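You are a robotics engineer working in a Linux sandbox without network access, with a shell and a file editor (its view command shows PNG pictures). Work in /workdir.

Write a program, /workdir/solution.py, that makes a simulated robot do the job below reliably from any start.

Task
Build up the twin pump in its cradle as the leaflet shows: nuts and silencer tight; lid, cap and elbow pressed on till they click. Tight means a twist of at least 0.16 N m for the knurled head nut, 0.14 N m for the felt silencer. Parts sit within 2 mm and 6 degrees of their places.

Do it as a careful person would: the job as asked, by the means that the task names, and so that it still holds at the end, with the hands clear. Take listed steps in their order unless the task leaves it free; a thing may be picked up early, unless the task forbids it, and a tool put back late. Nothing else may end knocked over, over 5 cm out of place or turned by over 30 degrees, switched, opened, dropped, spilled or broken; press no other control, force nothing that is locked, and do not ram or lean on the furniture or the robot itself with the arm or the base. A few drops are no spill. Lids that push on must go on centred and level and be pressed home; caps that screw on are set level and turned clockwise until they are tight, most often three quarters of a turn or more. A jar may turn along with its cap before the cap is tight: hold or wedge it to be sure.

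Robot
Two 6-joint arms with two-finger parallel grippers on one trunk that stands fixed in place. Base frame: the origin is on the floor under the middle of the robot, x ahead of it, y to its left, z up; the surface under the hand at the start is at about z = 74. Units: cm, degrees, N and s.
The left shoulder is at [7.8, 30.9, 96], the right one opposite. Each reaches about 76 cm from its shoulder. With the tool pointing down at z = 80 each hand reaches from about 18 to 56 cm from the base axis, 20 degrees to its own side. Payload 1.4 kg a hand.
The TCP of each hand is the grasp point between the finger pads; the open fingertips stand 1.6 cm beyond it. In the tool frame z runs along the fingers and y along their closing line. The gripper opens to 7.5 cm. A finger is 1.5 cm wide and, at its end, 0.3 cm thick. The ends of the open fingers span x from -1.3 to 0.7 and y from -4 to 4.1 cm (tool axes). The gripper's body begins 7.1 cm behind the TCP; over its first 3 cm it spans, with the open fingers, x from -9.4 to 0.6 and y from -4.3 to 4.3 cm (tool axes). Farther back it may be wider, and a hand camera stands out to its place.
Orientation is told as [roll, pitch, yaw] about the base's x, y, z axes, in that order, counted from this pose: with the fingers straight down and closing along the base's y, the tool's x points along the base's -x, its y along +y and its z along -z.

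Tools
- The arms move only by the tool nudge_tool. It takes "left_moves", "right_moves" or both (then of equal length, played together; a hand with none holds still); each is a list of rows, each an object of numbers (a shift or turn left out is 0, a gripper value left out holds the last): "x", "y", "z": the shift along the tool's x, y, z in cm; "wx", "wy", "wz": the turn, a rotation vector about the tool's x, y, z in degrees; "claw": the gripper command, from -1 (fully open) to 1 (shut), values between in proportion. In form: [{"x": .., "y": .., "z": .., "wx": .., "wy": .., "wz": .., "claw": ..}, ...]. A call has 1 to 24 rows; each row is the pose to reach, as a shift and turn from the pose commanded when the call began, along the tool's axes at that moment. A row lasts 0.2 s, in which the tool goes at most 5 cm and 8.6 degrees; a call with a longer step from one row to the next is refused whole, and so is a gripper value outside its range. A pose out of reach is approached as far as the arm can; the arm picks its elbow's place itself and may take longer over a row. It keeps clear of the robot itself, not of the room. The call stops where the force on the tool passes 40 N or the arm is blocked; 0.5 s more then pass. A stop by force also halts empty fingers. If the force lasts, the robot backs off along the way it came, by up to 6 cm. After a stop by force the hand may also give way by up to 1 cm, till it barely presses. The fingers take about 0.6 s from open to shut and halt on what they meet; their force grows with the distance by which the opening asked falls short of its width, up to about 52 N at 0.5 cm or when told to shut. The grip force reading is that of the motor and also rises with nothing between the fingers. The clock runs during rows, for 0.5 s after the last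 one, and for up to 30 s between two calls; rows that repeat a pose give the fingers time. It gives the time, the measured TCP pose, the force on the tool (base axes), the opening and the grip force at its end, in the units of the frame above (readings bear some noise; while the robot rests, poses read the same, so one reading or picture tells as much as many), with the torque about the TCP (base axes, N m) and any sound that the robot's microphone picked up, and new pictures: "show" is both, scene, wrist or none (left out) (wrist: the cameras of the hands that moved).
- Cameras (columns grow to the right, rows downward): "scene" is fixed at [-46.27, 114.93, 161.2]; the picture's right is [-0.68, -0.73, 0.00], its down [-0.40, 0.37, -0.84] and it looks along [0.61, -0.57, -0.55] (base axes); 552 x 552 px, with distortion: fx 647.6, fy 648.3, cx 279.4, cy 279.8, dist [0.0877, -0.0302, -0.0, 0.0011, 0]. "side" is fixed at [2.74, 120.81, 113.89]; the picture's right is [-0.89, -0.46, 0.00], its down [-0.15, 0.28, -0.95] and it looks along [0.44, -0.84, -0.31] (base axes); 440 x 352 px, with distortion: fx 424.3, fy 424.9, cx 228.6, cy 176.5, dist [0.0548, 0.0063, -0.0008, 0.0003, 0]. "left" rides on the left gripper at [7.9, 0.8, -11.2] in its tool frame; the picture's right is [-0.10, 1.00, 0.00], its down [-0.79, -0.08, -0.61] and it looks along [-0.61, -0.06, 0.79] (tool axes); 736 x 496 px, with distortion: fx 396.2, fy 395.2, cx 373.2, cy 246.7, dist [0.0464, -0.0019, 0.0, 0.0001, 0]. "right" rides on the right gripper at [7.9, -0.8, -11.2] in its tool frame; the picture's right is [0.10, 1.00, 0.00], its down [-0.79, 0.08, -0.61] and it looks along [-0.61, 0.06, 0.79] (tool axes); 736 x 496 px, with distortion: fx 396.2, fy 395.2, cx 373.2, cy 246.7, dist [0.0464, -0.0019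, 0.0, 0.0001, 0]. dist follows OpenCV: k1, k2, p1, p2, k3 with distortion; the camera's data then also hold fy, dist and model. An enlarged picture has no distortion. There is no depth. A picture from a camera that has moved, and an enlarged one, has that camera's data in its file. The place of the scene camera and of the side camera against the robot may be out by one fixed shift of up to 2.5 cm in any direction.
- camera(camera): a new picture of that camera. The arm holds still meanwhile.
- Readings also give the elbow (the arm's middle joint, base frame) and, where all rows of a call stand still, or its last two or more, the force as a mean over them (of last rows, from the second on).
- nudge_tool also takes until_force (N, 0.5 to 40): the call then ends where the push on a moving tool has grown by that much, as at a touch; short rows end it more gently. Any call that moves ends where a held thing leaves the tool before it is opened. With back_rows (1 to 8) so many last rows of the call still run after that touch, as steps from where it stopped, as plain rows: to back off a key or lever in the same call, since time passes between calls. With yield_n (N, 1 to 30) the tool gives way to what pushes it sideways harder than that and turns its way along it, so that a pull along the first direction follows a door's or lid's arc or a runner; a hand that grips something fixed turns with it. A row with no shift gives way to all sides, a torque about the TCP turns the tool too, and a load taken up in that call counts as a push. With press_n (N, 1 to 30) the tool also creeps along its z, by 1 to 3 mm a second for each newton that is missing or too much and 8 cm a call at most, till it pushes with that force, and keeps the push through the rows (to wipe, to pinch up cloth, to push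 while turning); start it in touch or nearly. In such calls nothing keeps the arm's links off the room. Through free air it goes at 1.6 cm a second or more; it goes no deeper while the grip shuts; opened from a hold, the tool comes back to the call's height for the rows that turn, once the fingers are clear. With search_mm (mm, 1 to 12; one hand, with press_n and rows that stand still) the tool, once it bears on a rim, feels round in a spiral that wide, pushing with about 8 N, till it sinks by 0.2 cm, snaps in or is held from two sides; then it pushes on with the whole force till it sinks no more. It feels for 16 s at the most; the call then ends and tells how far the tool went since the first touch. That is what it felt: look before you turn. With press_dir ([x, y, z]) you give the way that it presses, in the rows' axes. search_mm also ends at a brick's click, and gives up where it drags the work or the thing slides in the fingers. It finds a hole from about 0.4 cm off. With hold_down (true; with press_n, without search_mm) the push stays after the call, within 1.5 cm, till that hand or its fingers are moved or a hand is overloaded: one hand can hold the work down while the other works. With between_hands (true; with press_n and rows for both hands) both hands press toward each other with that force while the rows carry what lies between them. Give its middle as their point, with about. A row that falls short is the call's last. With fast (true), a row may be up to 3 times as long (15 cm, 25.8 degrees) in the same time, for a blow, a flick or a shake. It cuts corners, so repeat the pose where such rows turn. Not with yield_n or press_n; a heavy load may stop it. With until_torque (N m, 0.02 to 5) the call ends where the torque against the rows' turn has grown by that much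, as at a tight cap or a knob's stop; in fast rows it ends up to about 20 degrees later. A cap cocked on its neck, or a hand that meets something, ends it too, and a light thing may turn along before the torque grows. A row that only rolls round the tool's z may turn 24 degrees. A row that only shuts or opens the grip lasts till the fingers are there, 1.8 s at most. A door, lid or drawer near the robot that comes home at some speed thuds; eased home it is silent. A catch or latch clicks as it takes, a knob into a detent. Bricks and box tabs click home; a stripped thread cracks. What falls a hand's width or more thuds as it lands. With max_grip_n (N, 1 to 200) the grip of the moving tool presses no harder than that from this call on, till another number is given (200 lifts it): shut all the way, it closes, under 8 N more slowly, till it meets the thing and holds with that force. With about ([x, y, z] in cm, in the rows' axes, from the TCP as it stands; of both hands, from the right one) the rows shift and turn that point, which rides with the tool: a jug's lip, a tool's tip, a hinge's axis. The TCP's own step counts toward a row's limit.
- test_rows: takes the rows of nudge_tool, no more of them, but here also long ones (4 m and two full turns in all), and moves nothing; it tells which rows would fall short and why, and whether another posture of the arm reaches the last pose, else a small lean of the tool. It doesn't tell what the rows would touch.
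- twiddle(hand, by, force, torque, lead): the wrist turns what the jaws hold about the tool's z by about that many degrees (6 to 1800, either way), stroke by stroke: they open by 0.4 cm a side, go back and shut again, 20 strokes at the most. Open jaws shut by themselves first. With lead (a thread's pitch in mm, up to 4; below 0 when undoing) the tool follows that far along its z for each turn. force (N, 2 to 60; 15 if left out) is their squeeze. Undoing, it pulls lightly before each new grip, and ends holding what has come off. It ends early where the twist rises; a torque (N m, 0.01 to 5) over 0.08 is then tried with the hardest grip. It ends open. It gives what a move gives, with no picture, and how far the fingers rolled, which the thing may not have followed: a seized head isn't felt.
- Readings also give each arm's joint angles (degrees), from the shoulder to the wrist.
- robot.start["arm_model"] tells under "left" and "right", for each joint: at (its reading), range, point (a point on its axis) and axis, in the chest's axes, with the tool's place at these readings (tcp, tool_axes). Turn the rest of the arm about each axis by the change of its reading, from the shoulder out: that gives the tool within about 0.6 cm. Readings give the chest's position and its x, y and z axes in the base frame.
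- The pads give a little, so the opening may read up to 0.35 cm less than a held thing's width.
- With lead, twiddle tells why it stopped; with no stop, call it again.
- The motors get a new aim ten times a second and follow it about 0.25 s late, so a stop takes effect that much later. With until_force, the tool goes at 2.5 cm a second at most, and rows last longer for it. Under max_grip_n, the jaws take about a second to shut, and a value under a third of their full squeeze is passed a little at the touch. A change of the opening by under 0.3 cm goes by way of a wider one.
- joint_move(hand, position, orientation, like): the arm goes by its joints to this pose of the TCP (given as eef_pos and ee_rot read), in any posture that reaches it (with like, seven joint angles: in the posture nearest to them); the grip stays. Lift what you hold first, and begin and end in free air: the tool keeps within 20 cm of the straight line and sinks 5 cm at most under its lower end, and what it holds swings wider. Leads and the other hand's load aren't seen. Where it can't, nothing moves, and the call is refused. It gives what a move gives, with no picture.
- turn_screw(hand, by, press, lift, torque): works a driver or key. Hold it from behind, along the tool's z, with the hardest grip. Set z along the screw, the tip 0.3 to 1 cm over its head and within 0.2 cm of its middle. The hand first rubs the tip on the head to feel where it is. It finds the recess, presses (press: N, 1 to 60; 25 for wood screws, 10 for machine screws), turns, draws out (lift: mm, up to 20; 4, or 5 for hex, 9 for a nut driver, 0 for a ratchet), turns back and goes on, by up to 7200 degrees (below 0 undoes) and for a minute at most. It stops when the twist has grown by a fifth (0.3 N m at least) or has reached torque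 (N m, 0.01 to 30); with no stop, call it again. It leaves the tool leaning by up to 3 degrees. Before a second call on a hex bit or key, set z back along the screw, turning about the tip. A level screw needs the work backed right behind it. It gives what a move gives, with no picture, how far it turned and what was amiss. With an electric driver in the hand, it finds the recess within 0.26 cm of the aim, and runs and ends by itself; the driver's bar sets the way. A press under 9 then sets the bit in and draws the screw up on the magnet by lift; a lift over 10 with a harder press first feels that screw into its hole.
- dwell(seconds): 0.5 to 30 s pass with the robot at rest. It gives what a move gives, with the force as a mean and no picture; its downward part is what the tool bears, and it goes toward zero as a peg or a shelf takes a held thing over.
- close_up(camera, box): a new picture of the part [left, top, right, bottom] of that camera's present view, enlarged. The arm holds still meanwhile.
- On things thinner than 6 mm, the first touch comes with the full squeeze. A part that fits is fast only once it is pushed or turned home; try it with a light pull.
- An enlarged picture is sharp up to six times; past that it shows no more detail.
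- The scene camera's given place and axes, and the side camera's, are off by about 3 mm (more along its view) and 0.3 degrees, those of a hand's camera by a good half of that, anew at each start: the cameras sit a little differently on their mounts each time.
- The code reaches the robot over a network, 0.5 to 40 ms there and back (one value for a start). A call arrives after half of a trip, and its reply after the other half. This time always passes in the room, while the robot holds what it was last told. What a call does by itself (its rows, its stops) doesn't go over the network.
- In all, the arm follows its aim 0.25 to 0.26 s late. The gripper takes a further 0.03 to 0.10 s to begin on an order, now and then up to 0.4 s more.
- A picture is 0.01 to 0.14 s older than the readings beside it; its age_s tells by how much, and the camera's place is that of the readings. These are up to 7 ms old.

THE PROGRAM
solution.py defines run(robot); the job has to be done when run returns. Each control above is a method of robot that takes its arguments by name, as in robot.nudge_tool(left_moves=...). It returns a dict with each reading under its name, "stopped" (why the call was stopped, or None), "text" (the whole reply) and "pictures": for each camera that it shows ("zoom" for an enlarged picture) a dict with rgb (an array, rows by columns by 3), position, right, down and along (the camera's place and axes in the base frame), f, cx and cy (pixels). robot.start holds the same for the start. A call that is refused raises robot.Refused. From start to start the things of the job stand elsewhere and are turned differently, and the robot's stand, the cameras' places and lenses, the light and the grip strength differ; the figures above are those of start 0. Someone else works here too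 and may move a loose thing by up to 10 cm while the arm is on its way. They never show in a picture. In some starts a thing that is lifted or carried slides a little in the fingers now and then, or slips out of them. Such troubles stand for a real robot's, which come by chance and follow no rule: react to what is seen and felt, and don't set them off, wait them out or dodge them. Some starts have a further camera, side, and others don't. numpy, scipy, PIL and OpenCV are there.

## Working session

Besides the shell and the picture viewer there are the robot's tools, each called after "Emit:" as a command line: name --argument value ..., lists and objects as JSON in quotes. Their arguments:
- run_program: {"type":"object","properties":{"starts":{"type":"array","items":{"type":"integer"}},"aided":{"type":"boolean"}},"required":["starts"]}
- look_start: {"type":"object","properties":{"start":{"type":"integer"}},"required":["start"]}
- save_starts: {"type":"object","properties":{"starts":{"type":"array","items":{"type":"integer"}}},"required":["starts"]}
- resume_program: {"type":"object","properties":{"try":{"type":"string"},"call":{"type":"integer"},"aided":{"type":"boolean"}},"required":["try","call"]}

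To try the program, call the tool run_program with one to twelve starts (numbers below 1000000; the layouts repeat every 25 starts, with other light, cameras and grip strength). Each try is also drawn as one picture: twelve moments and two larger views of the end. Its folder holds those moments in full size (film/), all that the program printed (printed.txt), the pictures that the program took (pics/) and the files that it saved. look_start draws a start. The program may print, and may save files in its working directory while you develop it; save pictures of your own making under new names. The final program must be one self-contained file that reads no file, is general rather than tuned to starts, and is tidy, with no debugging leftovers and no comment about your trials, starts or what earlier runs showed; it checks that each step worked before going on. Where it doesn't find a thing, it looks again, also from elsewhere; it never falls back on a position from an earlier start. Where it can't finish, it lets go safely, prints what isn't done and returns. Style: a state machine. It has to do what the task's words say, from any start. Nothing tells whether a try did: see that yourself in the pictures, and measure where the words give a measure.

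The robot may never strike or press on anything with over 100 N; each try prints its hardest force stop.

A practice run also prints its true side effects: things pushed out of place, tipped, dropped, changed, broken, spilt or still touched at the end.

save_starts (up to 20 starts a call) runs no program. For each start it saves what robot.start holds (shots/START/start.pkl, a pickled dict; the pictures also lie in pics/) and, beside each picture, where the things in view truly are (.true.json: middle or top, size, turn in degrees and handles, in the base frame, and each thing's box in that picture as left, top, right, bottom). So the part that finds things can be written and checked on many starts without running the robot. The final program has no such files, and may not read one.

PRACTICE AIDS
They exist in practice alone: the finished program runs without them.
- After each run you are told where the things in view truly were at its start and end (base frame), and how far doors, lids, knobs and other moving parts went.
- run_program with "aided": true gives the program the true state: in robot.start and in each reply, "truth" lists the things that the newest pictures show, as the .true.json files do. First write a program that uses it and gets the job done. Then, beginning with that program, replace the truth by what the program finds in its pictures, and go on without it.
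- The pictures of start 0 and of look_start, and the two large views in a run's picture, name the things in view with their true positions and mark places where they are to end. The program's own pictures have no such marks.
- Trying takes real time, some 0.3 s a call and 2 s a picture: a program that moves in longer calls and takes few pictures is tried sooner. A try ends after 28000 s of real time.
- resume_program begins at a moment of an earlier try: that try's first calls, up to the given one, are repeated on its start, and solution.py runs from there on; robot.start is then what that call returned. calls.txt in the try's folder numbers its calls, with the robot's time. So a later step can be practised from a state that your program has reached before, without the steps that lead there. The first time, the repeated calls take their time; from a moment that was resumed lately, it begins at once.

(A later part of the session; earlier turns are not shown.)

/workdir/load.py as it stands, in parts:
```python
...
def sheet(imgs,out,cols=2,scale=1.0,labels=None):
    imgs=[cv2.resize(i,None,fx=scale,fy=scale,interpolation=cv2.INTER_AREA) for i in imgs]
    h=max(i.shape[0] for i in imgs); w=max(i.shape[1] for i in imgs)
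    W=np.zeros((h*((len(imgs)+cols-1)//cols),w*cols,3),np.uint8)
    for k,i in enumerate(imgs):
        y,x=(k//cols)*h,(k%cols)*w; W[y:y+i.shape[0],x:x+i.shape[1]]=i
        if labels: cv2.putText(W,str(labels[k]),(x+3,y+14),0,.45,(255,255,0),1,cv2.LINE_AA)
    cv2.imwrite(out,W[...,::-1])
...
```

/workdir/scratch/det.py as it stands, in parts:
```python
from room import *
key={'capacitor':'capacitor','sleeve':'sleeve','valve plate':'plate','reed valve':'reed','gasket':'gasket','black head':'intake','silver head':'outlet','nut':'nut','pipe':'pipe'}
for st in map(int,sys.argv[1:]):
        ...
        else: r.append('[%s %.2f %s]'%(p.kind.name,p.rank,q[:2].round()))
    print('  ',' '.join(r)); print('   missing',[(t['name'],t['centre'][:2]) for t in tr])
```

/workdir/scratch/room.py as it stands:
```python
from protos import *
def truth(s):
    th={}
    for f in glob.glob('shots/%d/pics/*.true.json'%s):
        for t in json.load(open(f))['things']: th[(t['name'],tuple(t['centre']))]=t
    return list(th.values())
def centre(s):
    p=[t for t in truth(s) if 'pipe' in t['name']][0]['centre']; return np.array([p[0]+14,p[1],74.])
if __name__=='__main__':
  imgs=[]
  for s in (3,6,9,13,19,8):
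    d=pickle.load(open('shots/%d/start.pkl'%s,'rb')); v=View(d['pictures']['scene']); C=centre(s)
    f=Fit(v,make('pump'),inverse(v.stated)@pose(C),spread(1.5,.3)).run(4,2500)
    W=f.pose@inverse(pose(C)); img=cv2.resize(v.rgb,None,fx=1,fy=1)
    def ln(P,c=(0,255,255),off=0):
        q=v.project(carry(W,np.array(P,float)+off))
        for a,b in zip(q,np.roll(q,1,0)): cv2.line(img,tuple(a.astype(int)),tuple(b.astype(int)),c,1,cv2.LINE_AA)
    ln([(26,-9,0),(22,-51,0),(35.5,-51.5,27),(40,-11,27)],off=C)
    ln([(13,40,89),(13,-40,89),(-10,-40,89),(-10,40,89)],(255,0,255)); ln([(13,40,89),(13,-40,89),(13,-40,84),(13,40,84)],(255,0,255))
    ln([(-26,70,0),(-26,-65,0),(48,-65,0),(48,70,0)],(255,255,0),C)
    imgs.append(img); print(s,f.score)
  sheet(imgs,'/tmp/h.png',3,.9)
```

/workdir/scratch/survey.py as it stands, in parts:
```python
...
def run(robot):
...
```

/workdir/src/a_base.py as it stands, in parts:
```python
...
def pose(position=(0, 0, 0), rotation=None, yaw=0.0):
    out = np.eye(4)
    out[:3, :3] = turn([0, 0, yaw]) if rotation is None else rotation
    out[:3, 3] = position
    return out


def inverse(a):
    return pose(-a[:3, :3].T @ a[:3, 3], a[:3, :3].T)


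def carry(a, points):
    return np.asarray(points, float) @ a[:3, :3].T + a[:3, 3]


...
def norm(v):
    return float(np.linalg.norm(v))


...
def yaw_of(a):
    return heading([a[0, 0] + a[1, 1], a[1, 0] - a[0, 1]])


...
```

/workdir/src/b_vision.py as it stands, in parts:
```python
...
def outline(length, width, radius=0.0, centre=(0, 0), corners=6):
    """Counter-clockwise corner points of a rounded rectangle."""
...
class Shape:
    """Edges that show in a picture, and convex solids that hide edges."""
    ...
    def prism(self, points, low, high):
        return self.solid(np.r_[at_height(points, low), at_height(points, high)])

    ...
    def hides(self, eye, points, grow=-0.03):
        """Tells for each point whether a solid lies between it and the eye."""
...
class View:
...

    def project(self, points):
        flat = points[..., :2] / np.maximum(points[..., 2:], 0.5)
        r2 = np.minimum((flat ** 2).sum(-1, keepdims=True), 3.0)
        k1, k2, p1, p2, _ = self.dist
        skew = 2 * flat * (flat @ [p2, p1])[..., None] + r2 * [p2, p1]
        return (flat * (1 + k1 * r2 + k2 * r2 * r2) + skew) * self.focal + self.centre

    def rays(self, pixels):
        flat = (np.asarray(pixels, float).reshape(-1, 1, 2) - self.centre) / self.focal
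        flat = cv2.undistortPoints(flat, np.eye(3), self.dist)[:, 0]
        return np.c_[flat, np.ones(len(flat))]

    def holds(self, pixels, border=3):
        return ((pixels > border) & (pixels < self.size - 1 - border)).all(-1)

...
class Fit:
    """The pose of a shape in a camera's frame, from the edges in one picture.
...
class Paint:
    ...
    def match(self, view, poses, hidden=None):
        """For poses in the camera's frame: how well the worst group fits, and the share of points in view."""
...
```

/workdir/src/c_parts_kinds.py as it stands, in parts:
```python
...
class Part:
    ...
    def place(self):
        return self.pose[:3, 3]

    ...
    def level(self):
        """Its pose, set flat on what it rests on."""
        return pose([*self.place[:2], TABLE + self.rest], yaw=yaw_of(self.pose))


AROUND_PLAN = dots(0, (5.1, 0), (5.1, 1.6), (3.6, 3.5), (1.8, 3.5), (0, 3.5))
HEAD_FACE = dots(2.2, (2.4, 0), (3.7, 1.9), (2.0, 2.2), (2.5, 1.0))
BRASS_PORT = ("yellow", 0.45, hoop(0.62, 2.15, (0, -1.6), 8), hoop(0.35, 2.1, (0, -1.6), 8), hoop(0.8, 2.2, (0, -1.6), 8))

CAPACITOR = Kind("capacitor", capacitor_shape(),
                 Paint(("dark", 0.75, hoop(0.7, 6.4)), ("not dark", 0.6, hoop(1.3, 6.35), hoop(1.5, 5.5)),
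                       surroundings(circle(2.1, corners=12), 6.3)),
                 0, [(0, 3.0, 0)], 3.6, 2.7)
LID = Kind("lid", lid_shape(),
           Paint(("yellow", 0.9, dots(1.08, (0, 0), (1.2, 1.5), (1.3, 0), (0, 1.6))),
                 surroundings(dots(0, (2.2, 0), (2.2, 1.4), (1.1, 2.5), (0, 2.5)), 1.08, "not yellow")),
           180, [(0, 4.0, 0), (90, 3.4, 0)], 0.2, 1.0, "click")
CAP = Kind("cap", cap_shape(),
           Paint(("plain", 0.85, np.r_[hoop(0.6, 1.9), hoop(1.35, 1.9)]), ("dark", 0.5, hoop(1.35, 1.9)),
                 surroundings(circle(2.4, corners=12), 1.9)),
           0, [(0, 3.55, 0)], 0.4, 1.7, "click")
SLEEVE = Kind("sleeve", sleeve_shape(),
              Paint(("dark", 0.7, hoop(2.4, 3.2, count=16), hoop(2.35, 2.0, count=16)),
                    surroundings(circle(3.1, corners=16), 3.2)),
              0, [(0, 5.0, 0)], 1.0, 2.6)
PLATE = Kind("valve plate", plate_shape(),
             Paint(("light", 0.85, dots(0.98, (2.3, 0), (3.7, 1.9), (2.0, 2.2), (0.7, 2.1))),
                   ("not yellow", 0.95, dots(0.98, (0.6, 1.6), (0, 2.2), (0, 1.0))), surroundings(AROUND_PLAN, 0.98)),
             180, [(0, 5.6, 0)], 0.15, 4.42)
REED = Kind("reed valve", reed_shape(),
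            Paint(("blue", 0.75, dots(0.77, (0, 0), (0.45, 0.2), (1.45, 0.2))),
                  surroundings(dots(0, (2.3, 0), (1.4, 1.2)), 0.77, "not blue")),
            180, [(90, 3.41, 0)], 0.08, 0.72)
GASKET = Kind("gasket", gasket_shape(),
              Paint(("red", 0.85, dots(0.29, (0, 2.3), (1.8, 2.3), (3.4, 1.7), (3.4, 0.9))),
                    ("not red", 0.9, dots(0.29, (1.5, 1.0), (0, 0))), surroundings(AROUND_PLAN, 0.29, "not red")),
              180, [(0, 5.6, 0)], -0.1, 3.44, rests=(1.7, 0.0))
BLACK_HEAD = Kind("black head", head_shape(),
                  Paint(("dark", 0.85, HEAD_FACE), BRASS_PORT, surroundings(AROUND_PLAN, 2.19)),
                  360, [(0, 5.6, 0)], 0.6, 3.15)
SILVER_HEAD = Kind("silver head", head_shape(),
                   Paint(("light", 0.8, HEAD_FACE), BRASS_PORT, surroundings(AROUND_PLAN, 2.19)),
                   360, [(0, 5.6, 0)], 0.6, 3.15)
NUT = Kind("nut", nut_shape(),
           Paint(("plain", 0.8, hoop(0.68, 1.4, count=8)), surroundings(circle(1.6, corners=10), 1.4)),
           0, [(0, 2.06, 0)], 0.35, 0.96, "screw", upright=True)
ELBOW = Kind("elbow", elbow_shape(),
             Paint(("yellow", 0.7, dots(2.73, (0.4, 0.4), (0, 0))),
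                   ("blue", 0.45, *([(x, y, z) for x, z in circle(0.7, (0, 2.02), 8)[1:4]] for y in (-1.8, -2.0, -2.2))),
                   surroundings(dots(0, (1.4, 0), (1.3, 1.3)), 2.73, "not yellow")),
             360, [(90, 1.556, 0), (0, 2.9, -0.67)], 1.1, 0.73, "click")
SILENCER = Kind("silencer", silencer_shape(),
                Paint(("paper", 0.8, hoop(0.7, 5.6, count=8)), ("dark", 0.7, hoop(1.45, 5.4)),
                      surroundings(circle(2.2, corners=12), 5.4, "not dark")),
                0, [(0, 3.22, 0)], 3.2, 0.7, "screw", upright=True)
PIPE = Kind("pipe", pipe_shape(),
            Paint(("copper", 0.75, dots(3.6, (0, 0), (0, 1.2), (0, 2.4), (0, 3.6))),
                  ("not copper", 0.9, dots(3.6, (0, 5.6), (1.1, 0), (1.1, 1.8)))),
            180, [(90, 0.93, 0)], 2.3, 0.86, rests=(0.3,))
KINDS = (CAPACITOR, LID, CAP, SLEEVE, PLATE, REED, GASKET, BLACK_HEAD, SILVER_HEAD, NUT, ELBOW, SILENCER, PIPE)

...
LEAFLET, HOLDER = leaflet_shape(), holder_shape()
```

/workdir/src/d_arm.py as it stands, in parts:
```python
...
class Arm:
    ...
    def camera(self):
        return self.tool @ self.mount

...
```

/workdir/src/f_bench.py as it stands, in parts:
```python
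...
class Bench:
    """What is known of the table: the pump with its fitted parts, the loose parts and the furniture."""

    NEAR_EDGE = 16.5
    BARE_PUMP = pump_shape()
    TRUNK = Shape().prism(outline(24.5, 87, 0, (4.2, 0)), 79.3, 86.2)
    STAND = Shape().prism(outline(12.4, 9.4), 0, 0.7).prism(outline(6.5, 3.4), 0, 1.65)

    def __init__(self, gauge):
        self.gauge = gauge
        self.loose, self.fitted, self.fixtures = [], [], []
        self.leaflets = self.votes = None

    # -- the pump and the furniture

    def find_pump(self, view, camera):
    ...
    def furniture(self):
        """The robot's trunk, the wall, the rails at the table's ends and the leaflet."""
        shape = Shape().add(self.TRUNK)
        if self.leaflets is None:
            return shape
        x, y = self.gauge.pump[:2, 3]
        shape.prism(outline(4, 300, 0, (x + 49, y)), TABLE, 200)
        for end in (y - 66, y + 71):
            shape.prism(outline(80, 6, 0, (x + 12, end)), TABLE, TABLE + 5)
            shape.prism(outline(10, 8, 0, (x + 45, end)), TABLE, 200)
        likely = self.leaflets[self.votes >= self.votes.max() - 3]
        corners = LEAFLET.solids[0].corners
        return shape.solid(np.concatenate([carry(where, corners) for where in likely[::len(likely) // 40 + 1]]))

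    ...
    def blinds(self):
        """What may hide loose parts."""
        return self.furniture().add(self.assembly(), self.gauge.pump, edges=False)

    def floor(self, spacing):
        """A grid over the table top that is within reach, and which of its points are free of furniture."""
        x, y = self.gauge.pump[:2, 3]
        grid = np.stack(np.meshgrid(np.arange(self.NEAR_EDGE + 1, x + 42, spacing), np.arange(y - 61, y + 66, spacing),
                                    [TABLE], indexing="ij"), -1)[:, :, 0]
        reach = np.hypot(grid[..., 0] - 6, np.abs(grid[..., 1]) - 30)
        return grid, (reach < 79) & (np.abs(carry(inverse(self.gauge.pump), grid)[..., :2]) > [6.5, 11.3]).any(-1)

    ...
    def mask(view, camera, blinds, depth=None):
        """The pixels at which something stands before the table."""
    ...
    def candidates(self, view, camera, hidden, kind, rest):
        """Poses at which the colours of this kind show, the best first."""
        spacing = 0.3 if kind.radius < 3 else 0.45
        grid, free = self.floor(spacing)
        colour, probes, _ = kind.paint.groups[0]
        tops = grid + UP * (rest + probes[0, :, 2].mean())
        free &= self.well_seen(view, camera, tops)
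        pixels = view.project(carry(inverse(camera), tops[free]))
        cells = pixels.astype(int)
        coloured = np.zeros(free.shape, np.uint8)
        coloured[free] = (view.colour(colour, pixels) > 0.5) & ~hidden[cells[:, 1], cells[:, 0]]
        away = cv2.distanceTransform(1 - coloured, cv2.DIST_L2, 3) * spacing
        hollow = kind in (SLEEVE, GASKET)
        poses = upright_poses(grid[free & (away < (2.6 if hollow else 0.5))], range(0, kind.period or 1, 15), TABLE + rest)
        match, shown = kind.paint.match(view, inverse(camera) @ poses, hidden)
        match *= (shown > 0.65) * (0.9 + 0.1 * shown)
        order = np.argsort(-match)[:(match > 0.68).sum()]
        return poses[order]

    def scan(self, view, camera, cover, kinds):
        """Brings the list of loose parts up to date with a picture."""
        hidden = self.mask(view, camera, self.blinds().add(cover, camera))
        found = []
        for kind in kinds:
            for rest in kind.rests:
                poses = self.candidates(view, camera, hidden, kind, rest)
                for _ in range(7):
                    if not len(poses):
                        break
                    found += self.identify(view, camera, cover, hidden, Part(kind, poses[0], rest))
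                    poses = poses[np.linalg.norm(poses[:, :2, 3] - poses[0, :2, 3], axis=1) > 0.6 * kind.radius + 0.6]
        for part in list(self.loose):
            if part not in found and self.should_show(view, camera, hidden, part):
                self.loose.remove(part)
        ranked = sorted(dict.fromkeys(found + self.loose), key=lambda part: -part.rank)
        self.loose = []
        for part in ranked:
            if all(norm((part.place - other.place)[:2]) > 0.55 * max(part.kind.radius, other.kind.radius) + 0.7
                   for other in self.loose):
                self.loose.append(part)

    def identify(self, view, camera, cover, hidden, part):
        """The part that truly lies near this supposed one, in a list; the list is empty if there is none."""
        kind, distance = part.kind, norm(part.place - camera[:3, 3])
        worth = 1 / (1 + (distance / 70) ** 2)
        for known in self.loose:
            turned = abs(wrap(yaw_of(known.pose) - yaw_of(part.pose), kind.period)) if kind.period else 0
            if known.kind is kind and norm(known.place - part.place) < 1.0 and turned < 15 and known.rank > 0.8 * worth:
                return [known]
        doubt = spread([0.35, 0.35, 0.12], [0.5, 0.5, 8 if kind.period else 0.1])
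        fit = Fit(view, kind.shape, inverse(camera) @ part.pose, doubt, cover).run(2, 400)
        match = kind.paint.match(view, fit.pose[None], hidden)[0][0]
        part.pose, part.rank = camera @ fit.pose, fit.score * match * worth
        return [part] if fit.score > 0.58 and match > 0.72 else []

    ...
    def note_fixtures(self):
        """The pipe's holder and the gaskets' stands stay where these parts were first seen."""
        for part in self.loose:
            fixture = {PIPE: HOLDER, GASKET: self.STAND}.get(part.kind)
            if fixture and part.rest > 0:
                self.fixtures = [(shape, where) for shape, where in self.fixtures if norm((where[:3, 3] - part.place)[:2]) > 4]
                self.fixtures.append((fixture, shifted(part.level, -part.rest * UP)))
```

```bash
cd /workdir && ./py -m cProfile -s cumtime scratch/det.py 44 | head -40 | cut -c1-150
```

```text
44 46.7s [ 23. -36.]..[ 24. -36.] [ 23. -36.]..[ 23. -36.]
   bla0.71 [cap 0.72 [61. 50.]] [cap 0.50 [48. 42.]] [cap 0.36 [51. 43.]] cap0.63 [elbow 0.46 [48.  4.]] gas0.69 gas0.67 [lid 0.61 [59. -7.]] nut0.77 
   missing [('pegged valve plate', [70.9, 26.1])]
         3752669 function calls (3737639 primitive calls) in 48.041 seconds

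   Ordered by: cumulative time

   ncalls  tottime  percall  cumtime  percall filename:lineno(function)
    422/1    0.010    0.000   48.936   48.936 {built-in method builtins.exec}
        1    0.022    0.022   48.936   48.936 det.py:1(<module>)
       10    0.038    0.004   43.532    4.353 f_bench.py:139(scan)
      296    0.022    0.000   28.482    0.096 f_bench.py:161(identify)
      287    0.024    0.000   28.472    0.099 b_vision.py:351(run)
      860    1.890    0.002   19.075    0.022 b_vision.py:321(refine)
      140    0.566    0.004   13.622    0.097 f_bench.py:120(candidates)
    15576    9.531    0.001   11.343    0.001 b_vision.py:158(project)
      287    1.530    0.005    8.442    0.029 b_vision.py:286(search)
      427    1.964    0.005    7.781    0.018 b_vision.py:390(match)
   141675    6.880    0.000    6.880    0.000 {method 'reduce' of 'numpy.ufunc' objects}
     2580    1.932    0.001    6.477    0.003 b_vision.py:234(peaks)
     2294    0.292    0.000    5.417    0.002 b_vision.py:267(visible)
    70119    0.160    0.000    3.540    0.000 {method 'sum' of 'numpy.ndarray' objects}
       11    0.602    0.055    3.413    0.310 f_bench.py:41(note_leaflet)
    70119    0.073    0.000    3.379    0.000 _methods.py:49(_sum)
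      278    0.227    0.001    3.336    0.012 f_bench.py:112(well_seen)
       63    0.008    0.000    3.194    0.051 __init__.py:1(<module>)
     2867    0.483    0.000    3.113    0.001 b_vision.py:277(linearise)
     4601    1.801    0.000    2.925    0.001 b_vision.py:91(hides)
     7740    0.085    0.000    2.818    0.000 b_vision.py:239(<genexpr>)
     5160    0.206    0.000    2.733    0.001 {built-in method builtins.sum}
     3968    0.887    0.000    2.474    0.001 b_vision.py:170(holds)
    11082    1.960    0.000    1.975    0.000 a_base.py:43(carry)
     2294    0.404    0.000    1.919    0.001 b_vision.py:109(edges)
    10375    0.021    0.000    1.739    0.000 _methods.py:66(_all)
     1249    0.694    0.001    1.736    0.001 b_vision.py:197(colour)
     5193    0.026    0.000    1.708    0.000 {method 'all' of 'numpy.ndarray' objects}
    15480    1.634    0.000    1.634    0.000 {remap}
     8207    0.602    0.000    1.609    0.000 numeric.py:1556(cross)
      140    0.656    0.005    1.607    0.011 f_bench.py:92(floor)
     2580    0.025    0.000    1.461    0.001 a_base.py:56(step_of)
```

```bash
cd /workdir && python3 - <<'E'
s=open('src/b_vision.py').read()
a=s.index("    def project(self, points):"); b=s.index("    def rays(self")
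s=s[:a]+'''    def project(self, points):
        depth = np.maximum(points[..., 2], 0.5)
        x, y = points[..., 0] / depth, points[..., 1] / depth
        if self.dist.any():
            k1, k2, p1, p2, _ = self.dist
            r2 = np.minimum(x * x + y * y, 3.0)
            gain = 1 + r2 * (k1 + k2 * r2) + 2 * (p2 * x + p1 * y)
            x, y = x * gain + p2 * r2, y * gain + p1 * r2
        return np.stack([x * self.focal[0] + self.centre[0], y * self.focal[1] + self.centre[1]], -1)

'''+s[b:]
s=s.replace("        return ((pixels > border) & (pixels < self.size - 1 - border)).all(-1)","""        x, y = pixels[..., 0], pixels[..., 1]
        return (x > border) & (y > border) & (x < self.size[0] - 1 - border) & (y < self.size[1] - 1 - border)""")
open('src/b_vision.py','w').write(s)
E
cat > /tmp/a.py <<'E'
import sys; sys.argv=['','44','13','30']
from room import *
import collections; S=collections.defaultdict(list)
old=Bench.identify; oldrun=Fit.run; last=[None]
def run_(s,*a): last[0]=s; return oldrun(s,*a)
Fit.run=run_
def ident(s,view,camera,cover,hidden,part):
    last[0]=None; m0=part.kind.paint.match(view,(inverse(camera)@part.pose)[None],hidden); r=old(s,view,camera,cover,hidden,part)
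    if last[0]: S[part.kind.name].append((part.place.copy(),last[0].score,m0[0][0],m0[1][0],s))
    return r
Bench.identify=ident
exec(open('scratch/det.py').read().replace('from room import *','').replace("print('  ',","(lambda *a:0)("))
for k,v in S.items():
    T=[];F=[]
    for p,sc,m,sh,b in v:
        near=sorted(b.loose,key=lambda q:-q.rank); near=[q for q in near if q.kind.name==k][:{'nut':4,'sleeve':2,'gasket':2,'valve plate':2,'reed valve':2}.get(k,1)]
        (T if any(norm((q.place-p)[:2])<2 for q in near) else F).append('%d/%d'%(sc*100,m*100))
    print(k,'T',' '.join(sorted(T)[:10]),len(T),'F',' '.join(sorted(F)[::-1][:10]),len(F))
E
./py /tmp/a.py
```

```text
44 35.9s [ 23. -36.]..[ 24. -36.] [ 23. -36.]..[ 23. -36.]
   missing [('pegged valve plate', [70.9, 26.1])]
13 39.0s [ 25. -34.]..[ 25. -34.] [ 25. -34.]..[ 25. -34.]
   missing []
30 43.8s [ 23. -35.]..[ 23. -35.] [ 22. -35.]..[ 22. -35.]
   missing []
capacitor T 88/100 88/99 94/99 3 F 9/96 9/96 9/96 9/96 9/95 9/90 9/83 9/81 9/80 9/72 200
cap T 87/84 95/91 96/99 96/99 97/100 97/84 97/86 98/78 8 F 92/98 9/74 9/69 87/98 84/76 83/84 80/93 78/93 76/80 75/85 152
sleeve T 26/95 68/74 73/99 77/91 77/97 80/100 80/99 81/100 83/100 84/100 15 F 9/78 9/77 9/72 8/93 8/83 7/93 48/95 48/84 47/100 45/90 146
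reed valve T 31/79 37/69 42/96 51/82 63/100 63/82 72/100 77/69 85/100 87/69 18 F 40/98 37/97 33/69 32/78 32/69 30/69 29/71 28/84 27/94 26/96 12
gasket T 16/74 64/100 75/100 87/100 89/100 91/100 92/100 94/80 96/100 97/100 22 F  0
nut T 70/100 74/100 76/78 77/100 79/100 80/100 80/100 81/100 82/100 83/100 18 F 9/97 8/71 54/91 53/78 50/78 49/84 47/78 45/78 45/78 43/73 184
silencer T 76/95 78/94 86/97 95/95 95/95 5 F 43/69 40/79 40/68 39/83 37/80 32/73 30/78 28/85 28/72 20/74 11
pipe T 67/100 69/100 70/100 86/95 4 F 73/98 66/91 62/91 61/97 58/95 53/97 45/71 43/72 36/86 9
valve plate T 75/100 84/93 86/100 87/100 90/99 95/100 95/100 7 F 83/98 81/90 76/98 73/99 73/77 69/90 66/98 44/93 38/71 37/75 22
black head T 89/100 95/100 95/100 3 F  0
lid T 36/70 56/70 58/70 68/70 84/98 89/70 90/100 91/100 93/100 95/100 10 F  0
silver head T 96/100 96/85 97/96 97/97 98/98 5 F  0
elbow T 66/100 69/100 72/100 74/100 76/100 5 F  0
```

```bash
cd /workdir && cat > /tmp/a.py <<'E'
import sys; sys.argv=['','44']
from room import *
I={}
old=Bench.identify
def ident(s,view,camera,cover,hidden,part):
    im=I.setdefault(id(view),(view,np.where(hidden[:496,:736,None],view.rgb//2+np.uint8([60,0,60]),np.clip(view.rgb*1.3,0,255).astype(np.uint8))))[1]
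    u=view.project(carry(inverse(camera),part.place+UP*part.kind.height)); r=old(s,view,camera,cover,hidden,part); k=KINDS.index(part.kind)
    cv2.putText(im,'CLcSPRGBHnEsp'[k],(int(u[0])-4,int(u[1])+4),0,.55,(0,255,255) if r else (255,255,0),1); return r
Bench.identify=ident
exec(open('scratch/det.py').read().replace('from room import *','').replace("print('  ',","(lambda *a:0)("))
sheet([v[1][:400] for v in I.values()][:6],'/tmp/h.png',3,.72)
E
./py /tmp/a.py
```

```text
44 44.0s [ 23. -36.]..[ 24. -36.] [ 23. -36.]..[ 23. -36.]
   missing [('pegged valve plate', [70.9, 26.1])]
```

View /tmp/h.png

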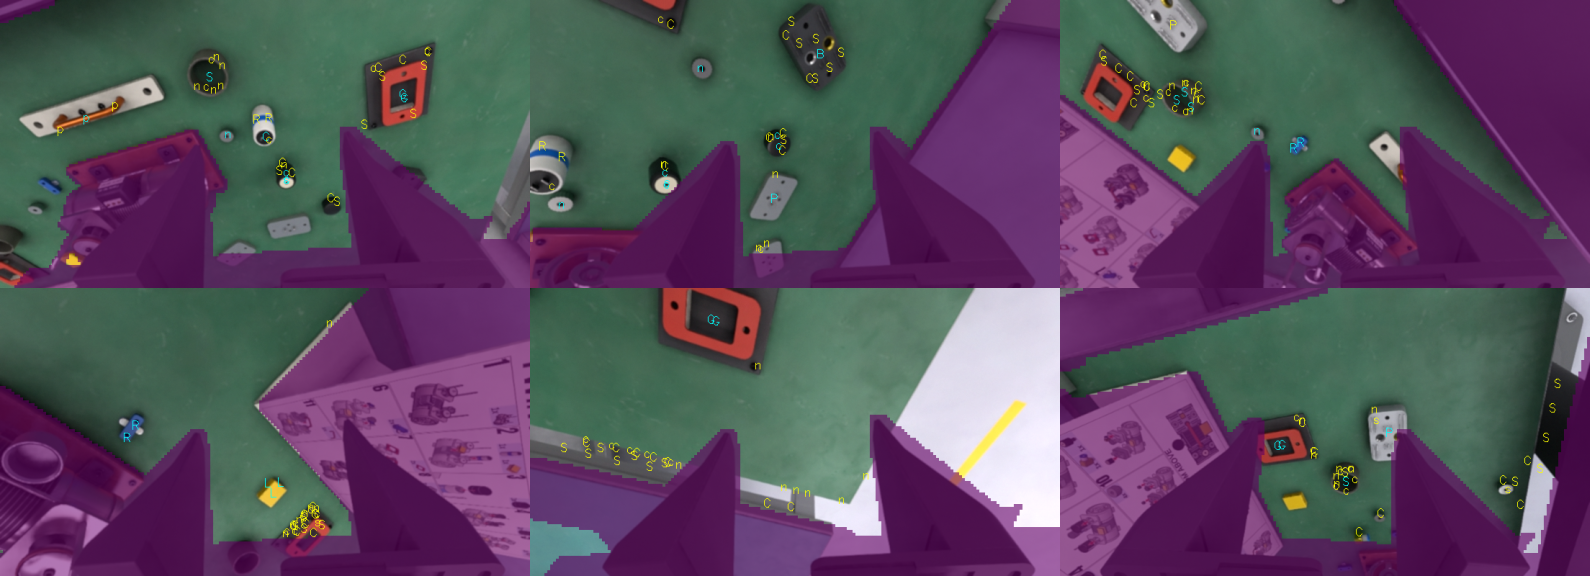

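```bash
cd /workdir && python3 - <<'E'
s=open('src/f_bench.py').read()
s=s.replace("for end in (y - 66, y + 71):","for end in (y - 66, y + 67):").replace("np.arange(y - 61, y + 66, spacing)","np.arange(y - 60, y + 61, spacing)")
s=s.replace("(match > 0.68).sum()","(match > 0.72).sum()")
a=s.index("    def scan(self"); b=s.index("        for part in list(self.loose):")
s=s[:a]+'''    def scan(self, view, camera, cover, kinds):
        """Brings the list of loose parts up to date with a picture, looking for parts of these kinds."""
        hidden = self.mask(view, camera, self.blinds().add(cover, camera))
        eye, found, explained = camera[:3, 3], [], Shape()
        for part in self.loose:
            if part.kind not in kinds:
                explained.add(part.body(), part.pose, edges=False)
        for kind, rest in [(kind, rest) for kind in KINDS if kind in kinds for rest in kind.rests]:
            poses = self.candidates(view, camera, hidden, kind, rest)
            for _ in range(6):
                rays = poses[:, :3, 3] + UP * kind.height - eye
                poses = poses[~explained.hides(eye, eye + rays * (TABLE - eye[2]) / rays[:, 2:], 0.2)]
                if not len(poses):
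                    break
                for part in self.identify(view, camera, cover, hidden, Part(kind, poses[0], rest)):
                    found.append(part)
                    explained.add(part.body(), part.pose, edges=False)
                poses = poses[np.linalg.norm(poses[:, :2, 3] - poses[0, :2, 3], axis=1) > 0.6 * kind.radius + 0.6]
'''+s[b:]
s=s.replace("fit.score > 0.58 and match > 0.72","fit.score > 0.62 and match > 0.75").replace(".run(2, 400)",".run(1, 400)")
s=s.replace('''    STAND = Shape().prism(outline(12.4, 9.4), 0, 0.7).prism(outline(6.5, 3.4), 0, 1.65)
''','').replace("GASKET: self.STAND","GASKET: STAND").replace("            fixture = {PIPE: HOLDER, GASKET: STAND}.get(part.kind)\n            if fixture and part.rest > 0:","            if part.fixture:").replace("self.fixtures.append((fixture, ","self.fixtures.append((part.fixture, ")
open('src/f_bench.py','w').write(s)
s=open('src/c_parts_kinds.py').read()
s=s.replace("KINDS = (CAPACITOR, LID, CAP, SLEEVE, PLATE, REED, GASKET, BLACK_HEAD, SILVER_HEAD, NUT, ELBOW, SILENCER, PIPE)","KINDS = (GASKET, PIPE, BLACK_HEAD, SILVER_HEAD, PLATE, LID, SILENCER, CAPACITOR, SLEEVE, ELBOW, REED, CAP, NUT)")
s=s.replace('''        return pose([*self.place[:2], TABLE + self.rest], yaw=yaw_of(self.pose))
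''','''        return pose([*self.place[:2], TABLE + self.rest], yaw=yaw_of(self.pose))

    @property
    def fixture(self):
        """The holder or the stand that it rests on, if any."""
        return {PIPE: HOLDER, GASKET: STAND}.get(self.kind) if self.rest else None

    def body(self):
        """Its solids together with those of its fixture."""
        return Shape().add(self.kind.shape).add(self.fixture or Shape(), pose(-self.rest * UP))
''')
s+='''STAND = Shape().prism(outline(12.4, 9.4), 0, 0.7).prism(outline(6.5, 3.4), 0, 1.65)
'''
open('src/c_parts_kinds.py','w').write(s)
E
./py scratch/det.py 3 8 13 30 39 44 | cut -c1-420
```

```text
3 16.1s [ 23. -33.]..[ 24. -32.] [ 23. -32.]..[ 23. -32.]
   [cap 0.69 [58. 53.]] [cap 0.54 [71. 54.]] cap0.63(e0.9,0) [elbow 0.52 [55. 21.]] gas0.72(e1.3,-1) gas0.69 [lid 0.63 [53. -0.]] nut0.77(e1.1,0) nut0.73 nut0.62(e1.7,0) nut0.61(e0.8,-0) pip0.66 ree0.69(e1.1,0) ree0.67 [silencer 0.70 [45. 39.]] sil0.67(e0.6,179) sle0.61 sle0.46(e1.0,0) val0.64 val0.62
   missing [('black intake head', [73.4, 57.4])]
8 19.5s [ 24. -39.]..[ 24. -39.] [ 24. -39.]..[ 24. -39.]
   bla0.63 [cap 0.61 [ 62. -32.]] cap0.67 [capacitor 0.55 [64. -8.]] [elbow 0.53 [ 29. -58.]] gas0.72(e1.0,0) gas0.72 [lid 0.77 [ 55. -25.]] nut0.76 nut0.61(e1.5,-0) nut0.56 nut0.54 pip0.50 ree0.68 [silencer 0.60 [ 22. -20.]] sil0.64(e0.2,-180) sle0.63 sle0.62 val0.69 val0.53
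   missing [('reed valve', [45.7, -54.0])]
13 19.2s [ 25. -34.]..[ 25. -34.] [ 25. -34.]..[ 25. -34.]
   bla0.61 [cap 0.68 [31. 39.]] cap0.59 [elbow 0.58 [36.  0.]] gas0.75(e1.0,1) gas0.70(e1.0,1) [lid 0.66 [59. -6.]] nut0.71 nut0.69 nut0.58 nut0.55 pip0.54 ree0.69 ree0.54 [silencer 0.67 [25. 50.]] sil0.73(e0.1,-178) sle0.65 sle0.63 val0.74 val0.64
   missing []
30 18.8s [ 23. -35.]..[ 23. -35.] [ 22. -35.]..[ 22. -35.]
   bla0.57 [cap 0.60 [59. 61.]] cap0.61 [elbow 0.58 [39. 15.]] gas0.77 gas0.67(e1.2,-2) [lid 0.60 [62. 34.]] nut0.68 nut0.59 nut0.54 nut0.54(e1.0,-0) pip0.52(e1.0,-1) ree0.68 ree0.59(e1.0,1) [silencer 0.71 [31. 15.]] sil0.62(e1.6,180) sle0.61 sle0.56(e1.5,-0) val0.69 val0.60
   missing []
39 19.3s [ 23. -40.]..[ 23. -39.] [ 23. -39.]..[ 23. -39.]
   bla0.59 [cap 0.66 [49. 66.]] cap0.68 [elbow 0.48 [26.  8.]] gas0.70 gas0.68 [lid 0.60 [52.  7.]] nut0.71 nut0.65 nut0.59 nut0.43 pip0.64 ree0.63 ree0.60 [silencer 0.69 [32. 43.]] sil0.72(e0.2,-179) sle0.61 sle0.55 val0.65 val0.64
   missing []
44 19.6s [ 23. -36.]..[ 24. -36.] [ 23. -36.]..[ 23. -36.]
   bla0.71 [cap 0.72 [61. 50.]] cap0.63 [elbow 0.45 [48.  4.]] gas0.81 gas0.67(e1.0,-0) [lid 0.61 [59. -7.]] nut0.76 nut0.58 nut0.57 nut0.56 pip0.47 ree0.65 ree0.65 [silencer 0.65 [47. 44.]] sil0.68(e0.2,180) sle0.60 sle0.59 val0.51
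   missing [('pegged valve plate', [70.9, 26.1])]
```

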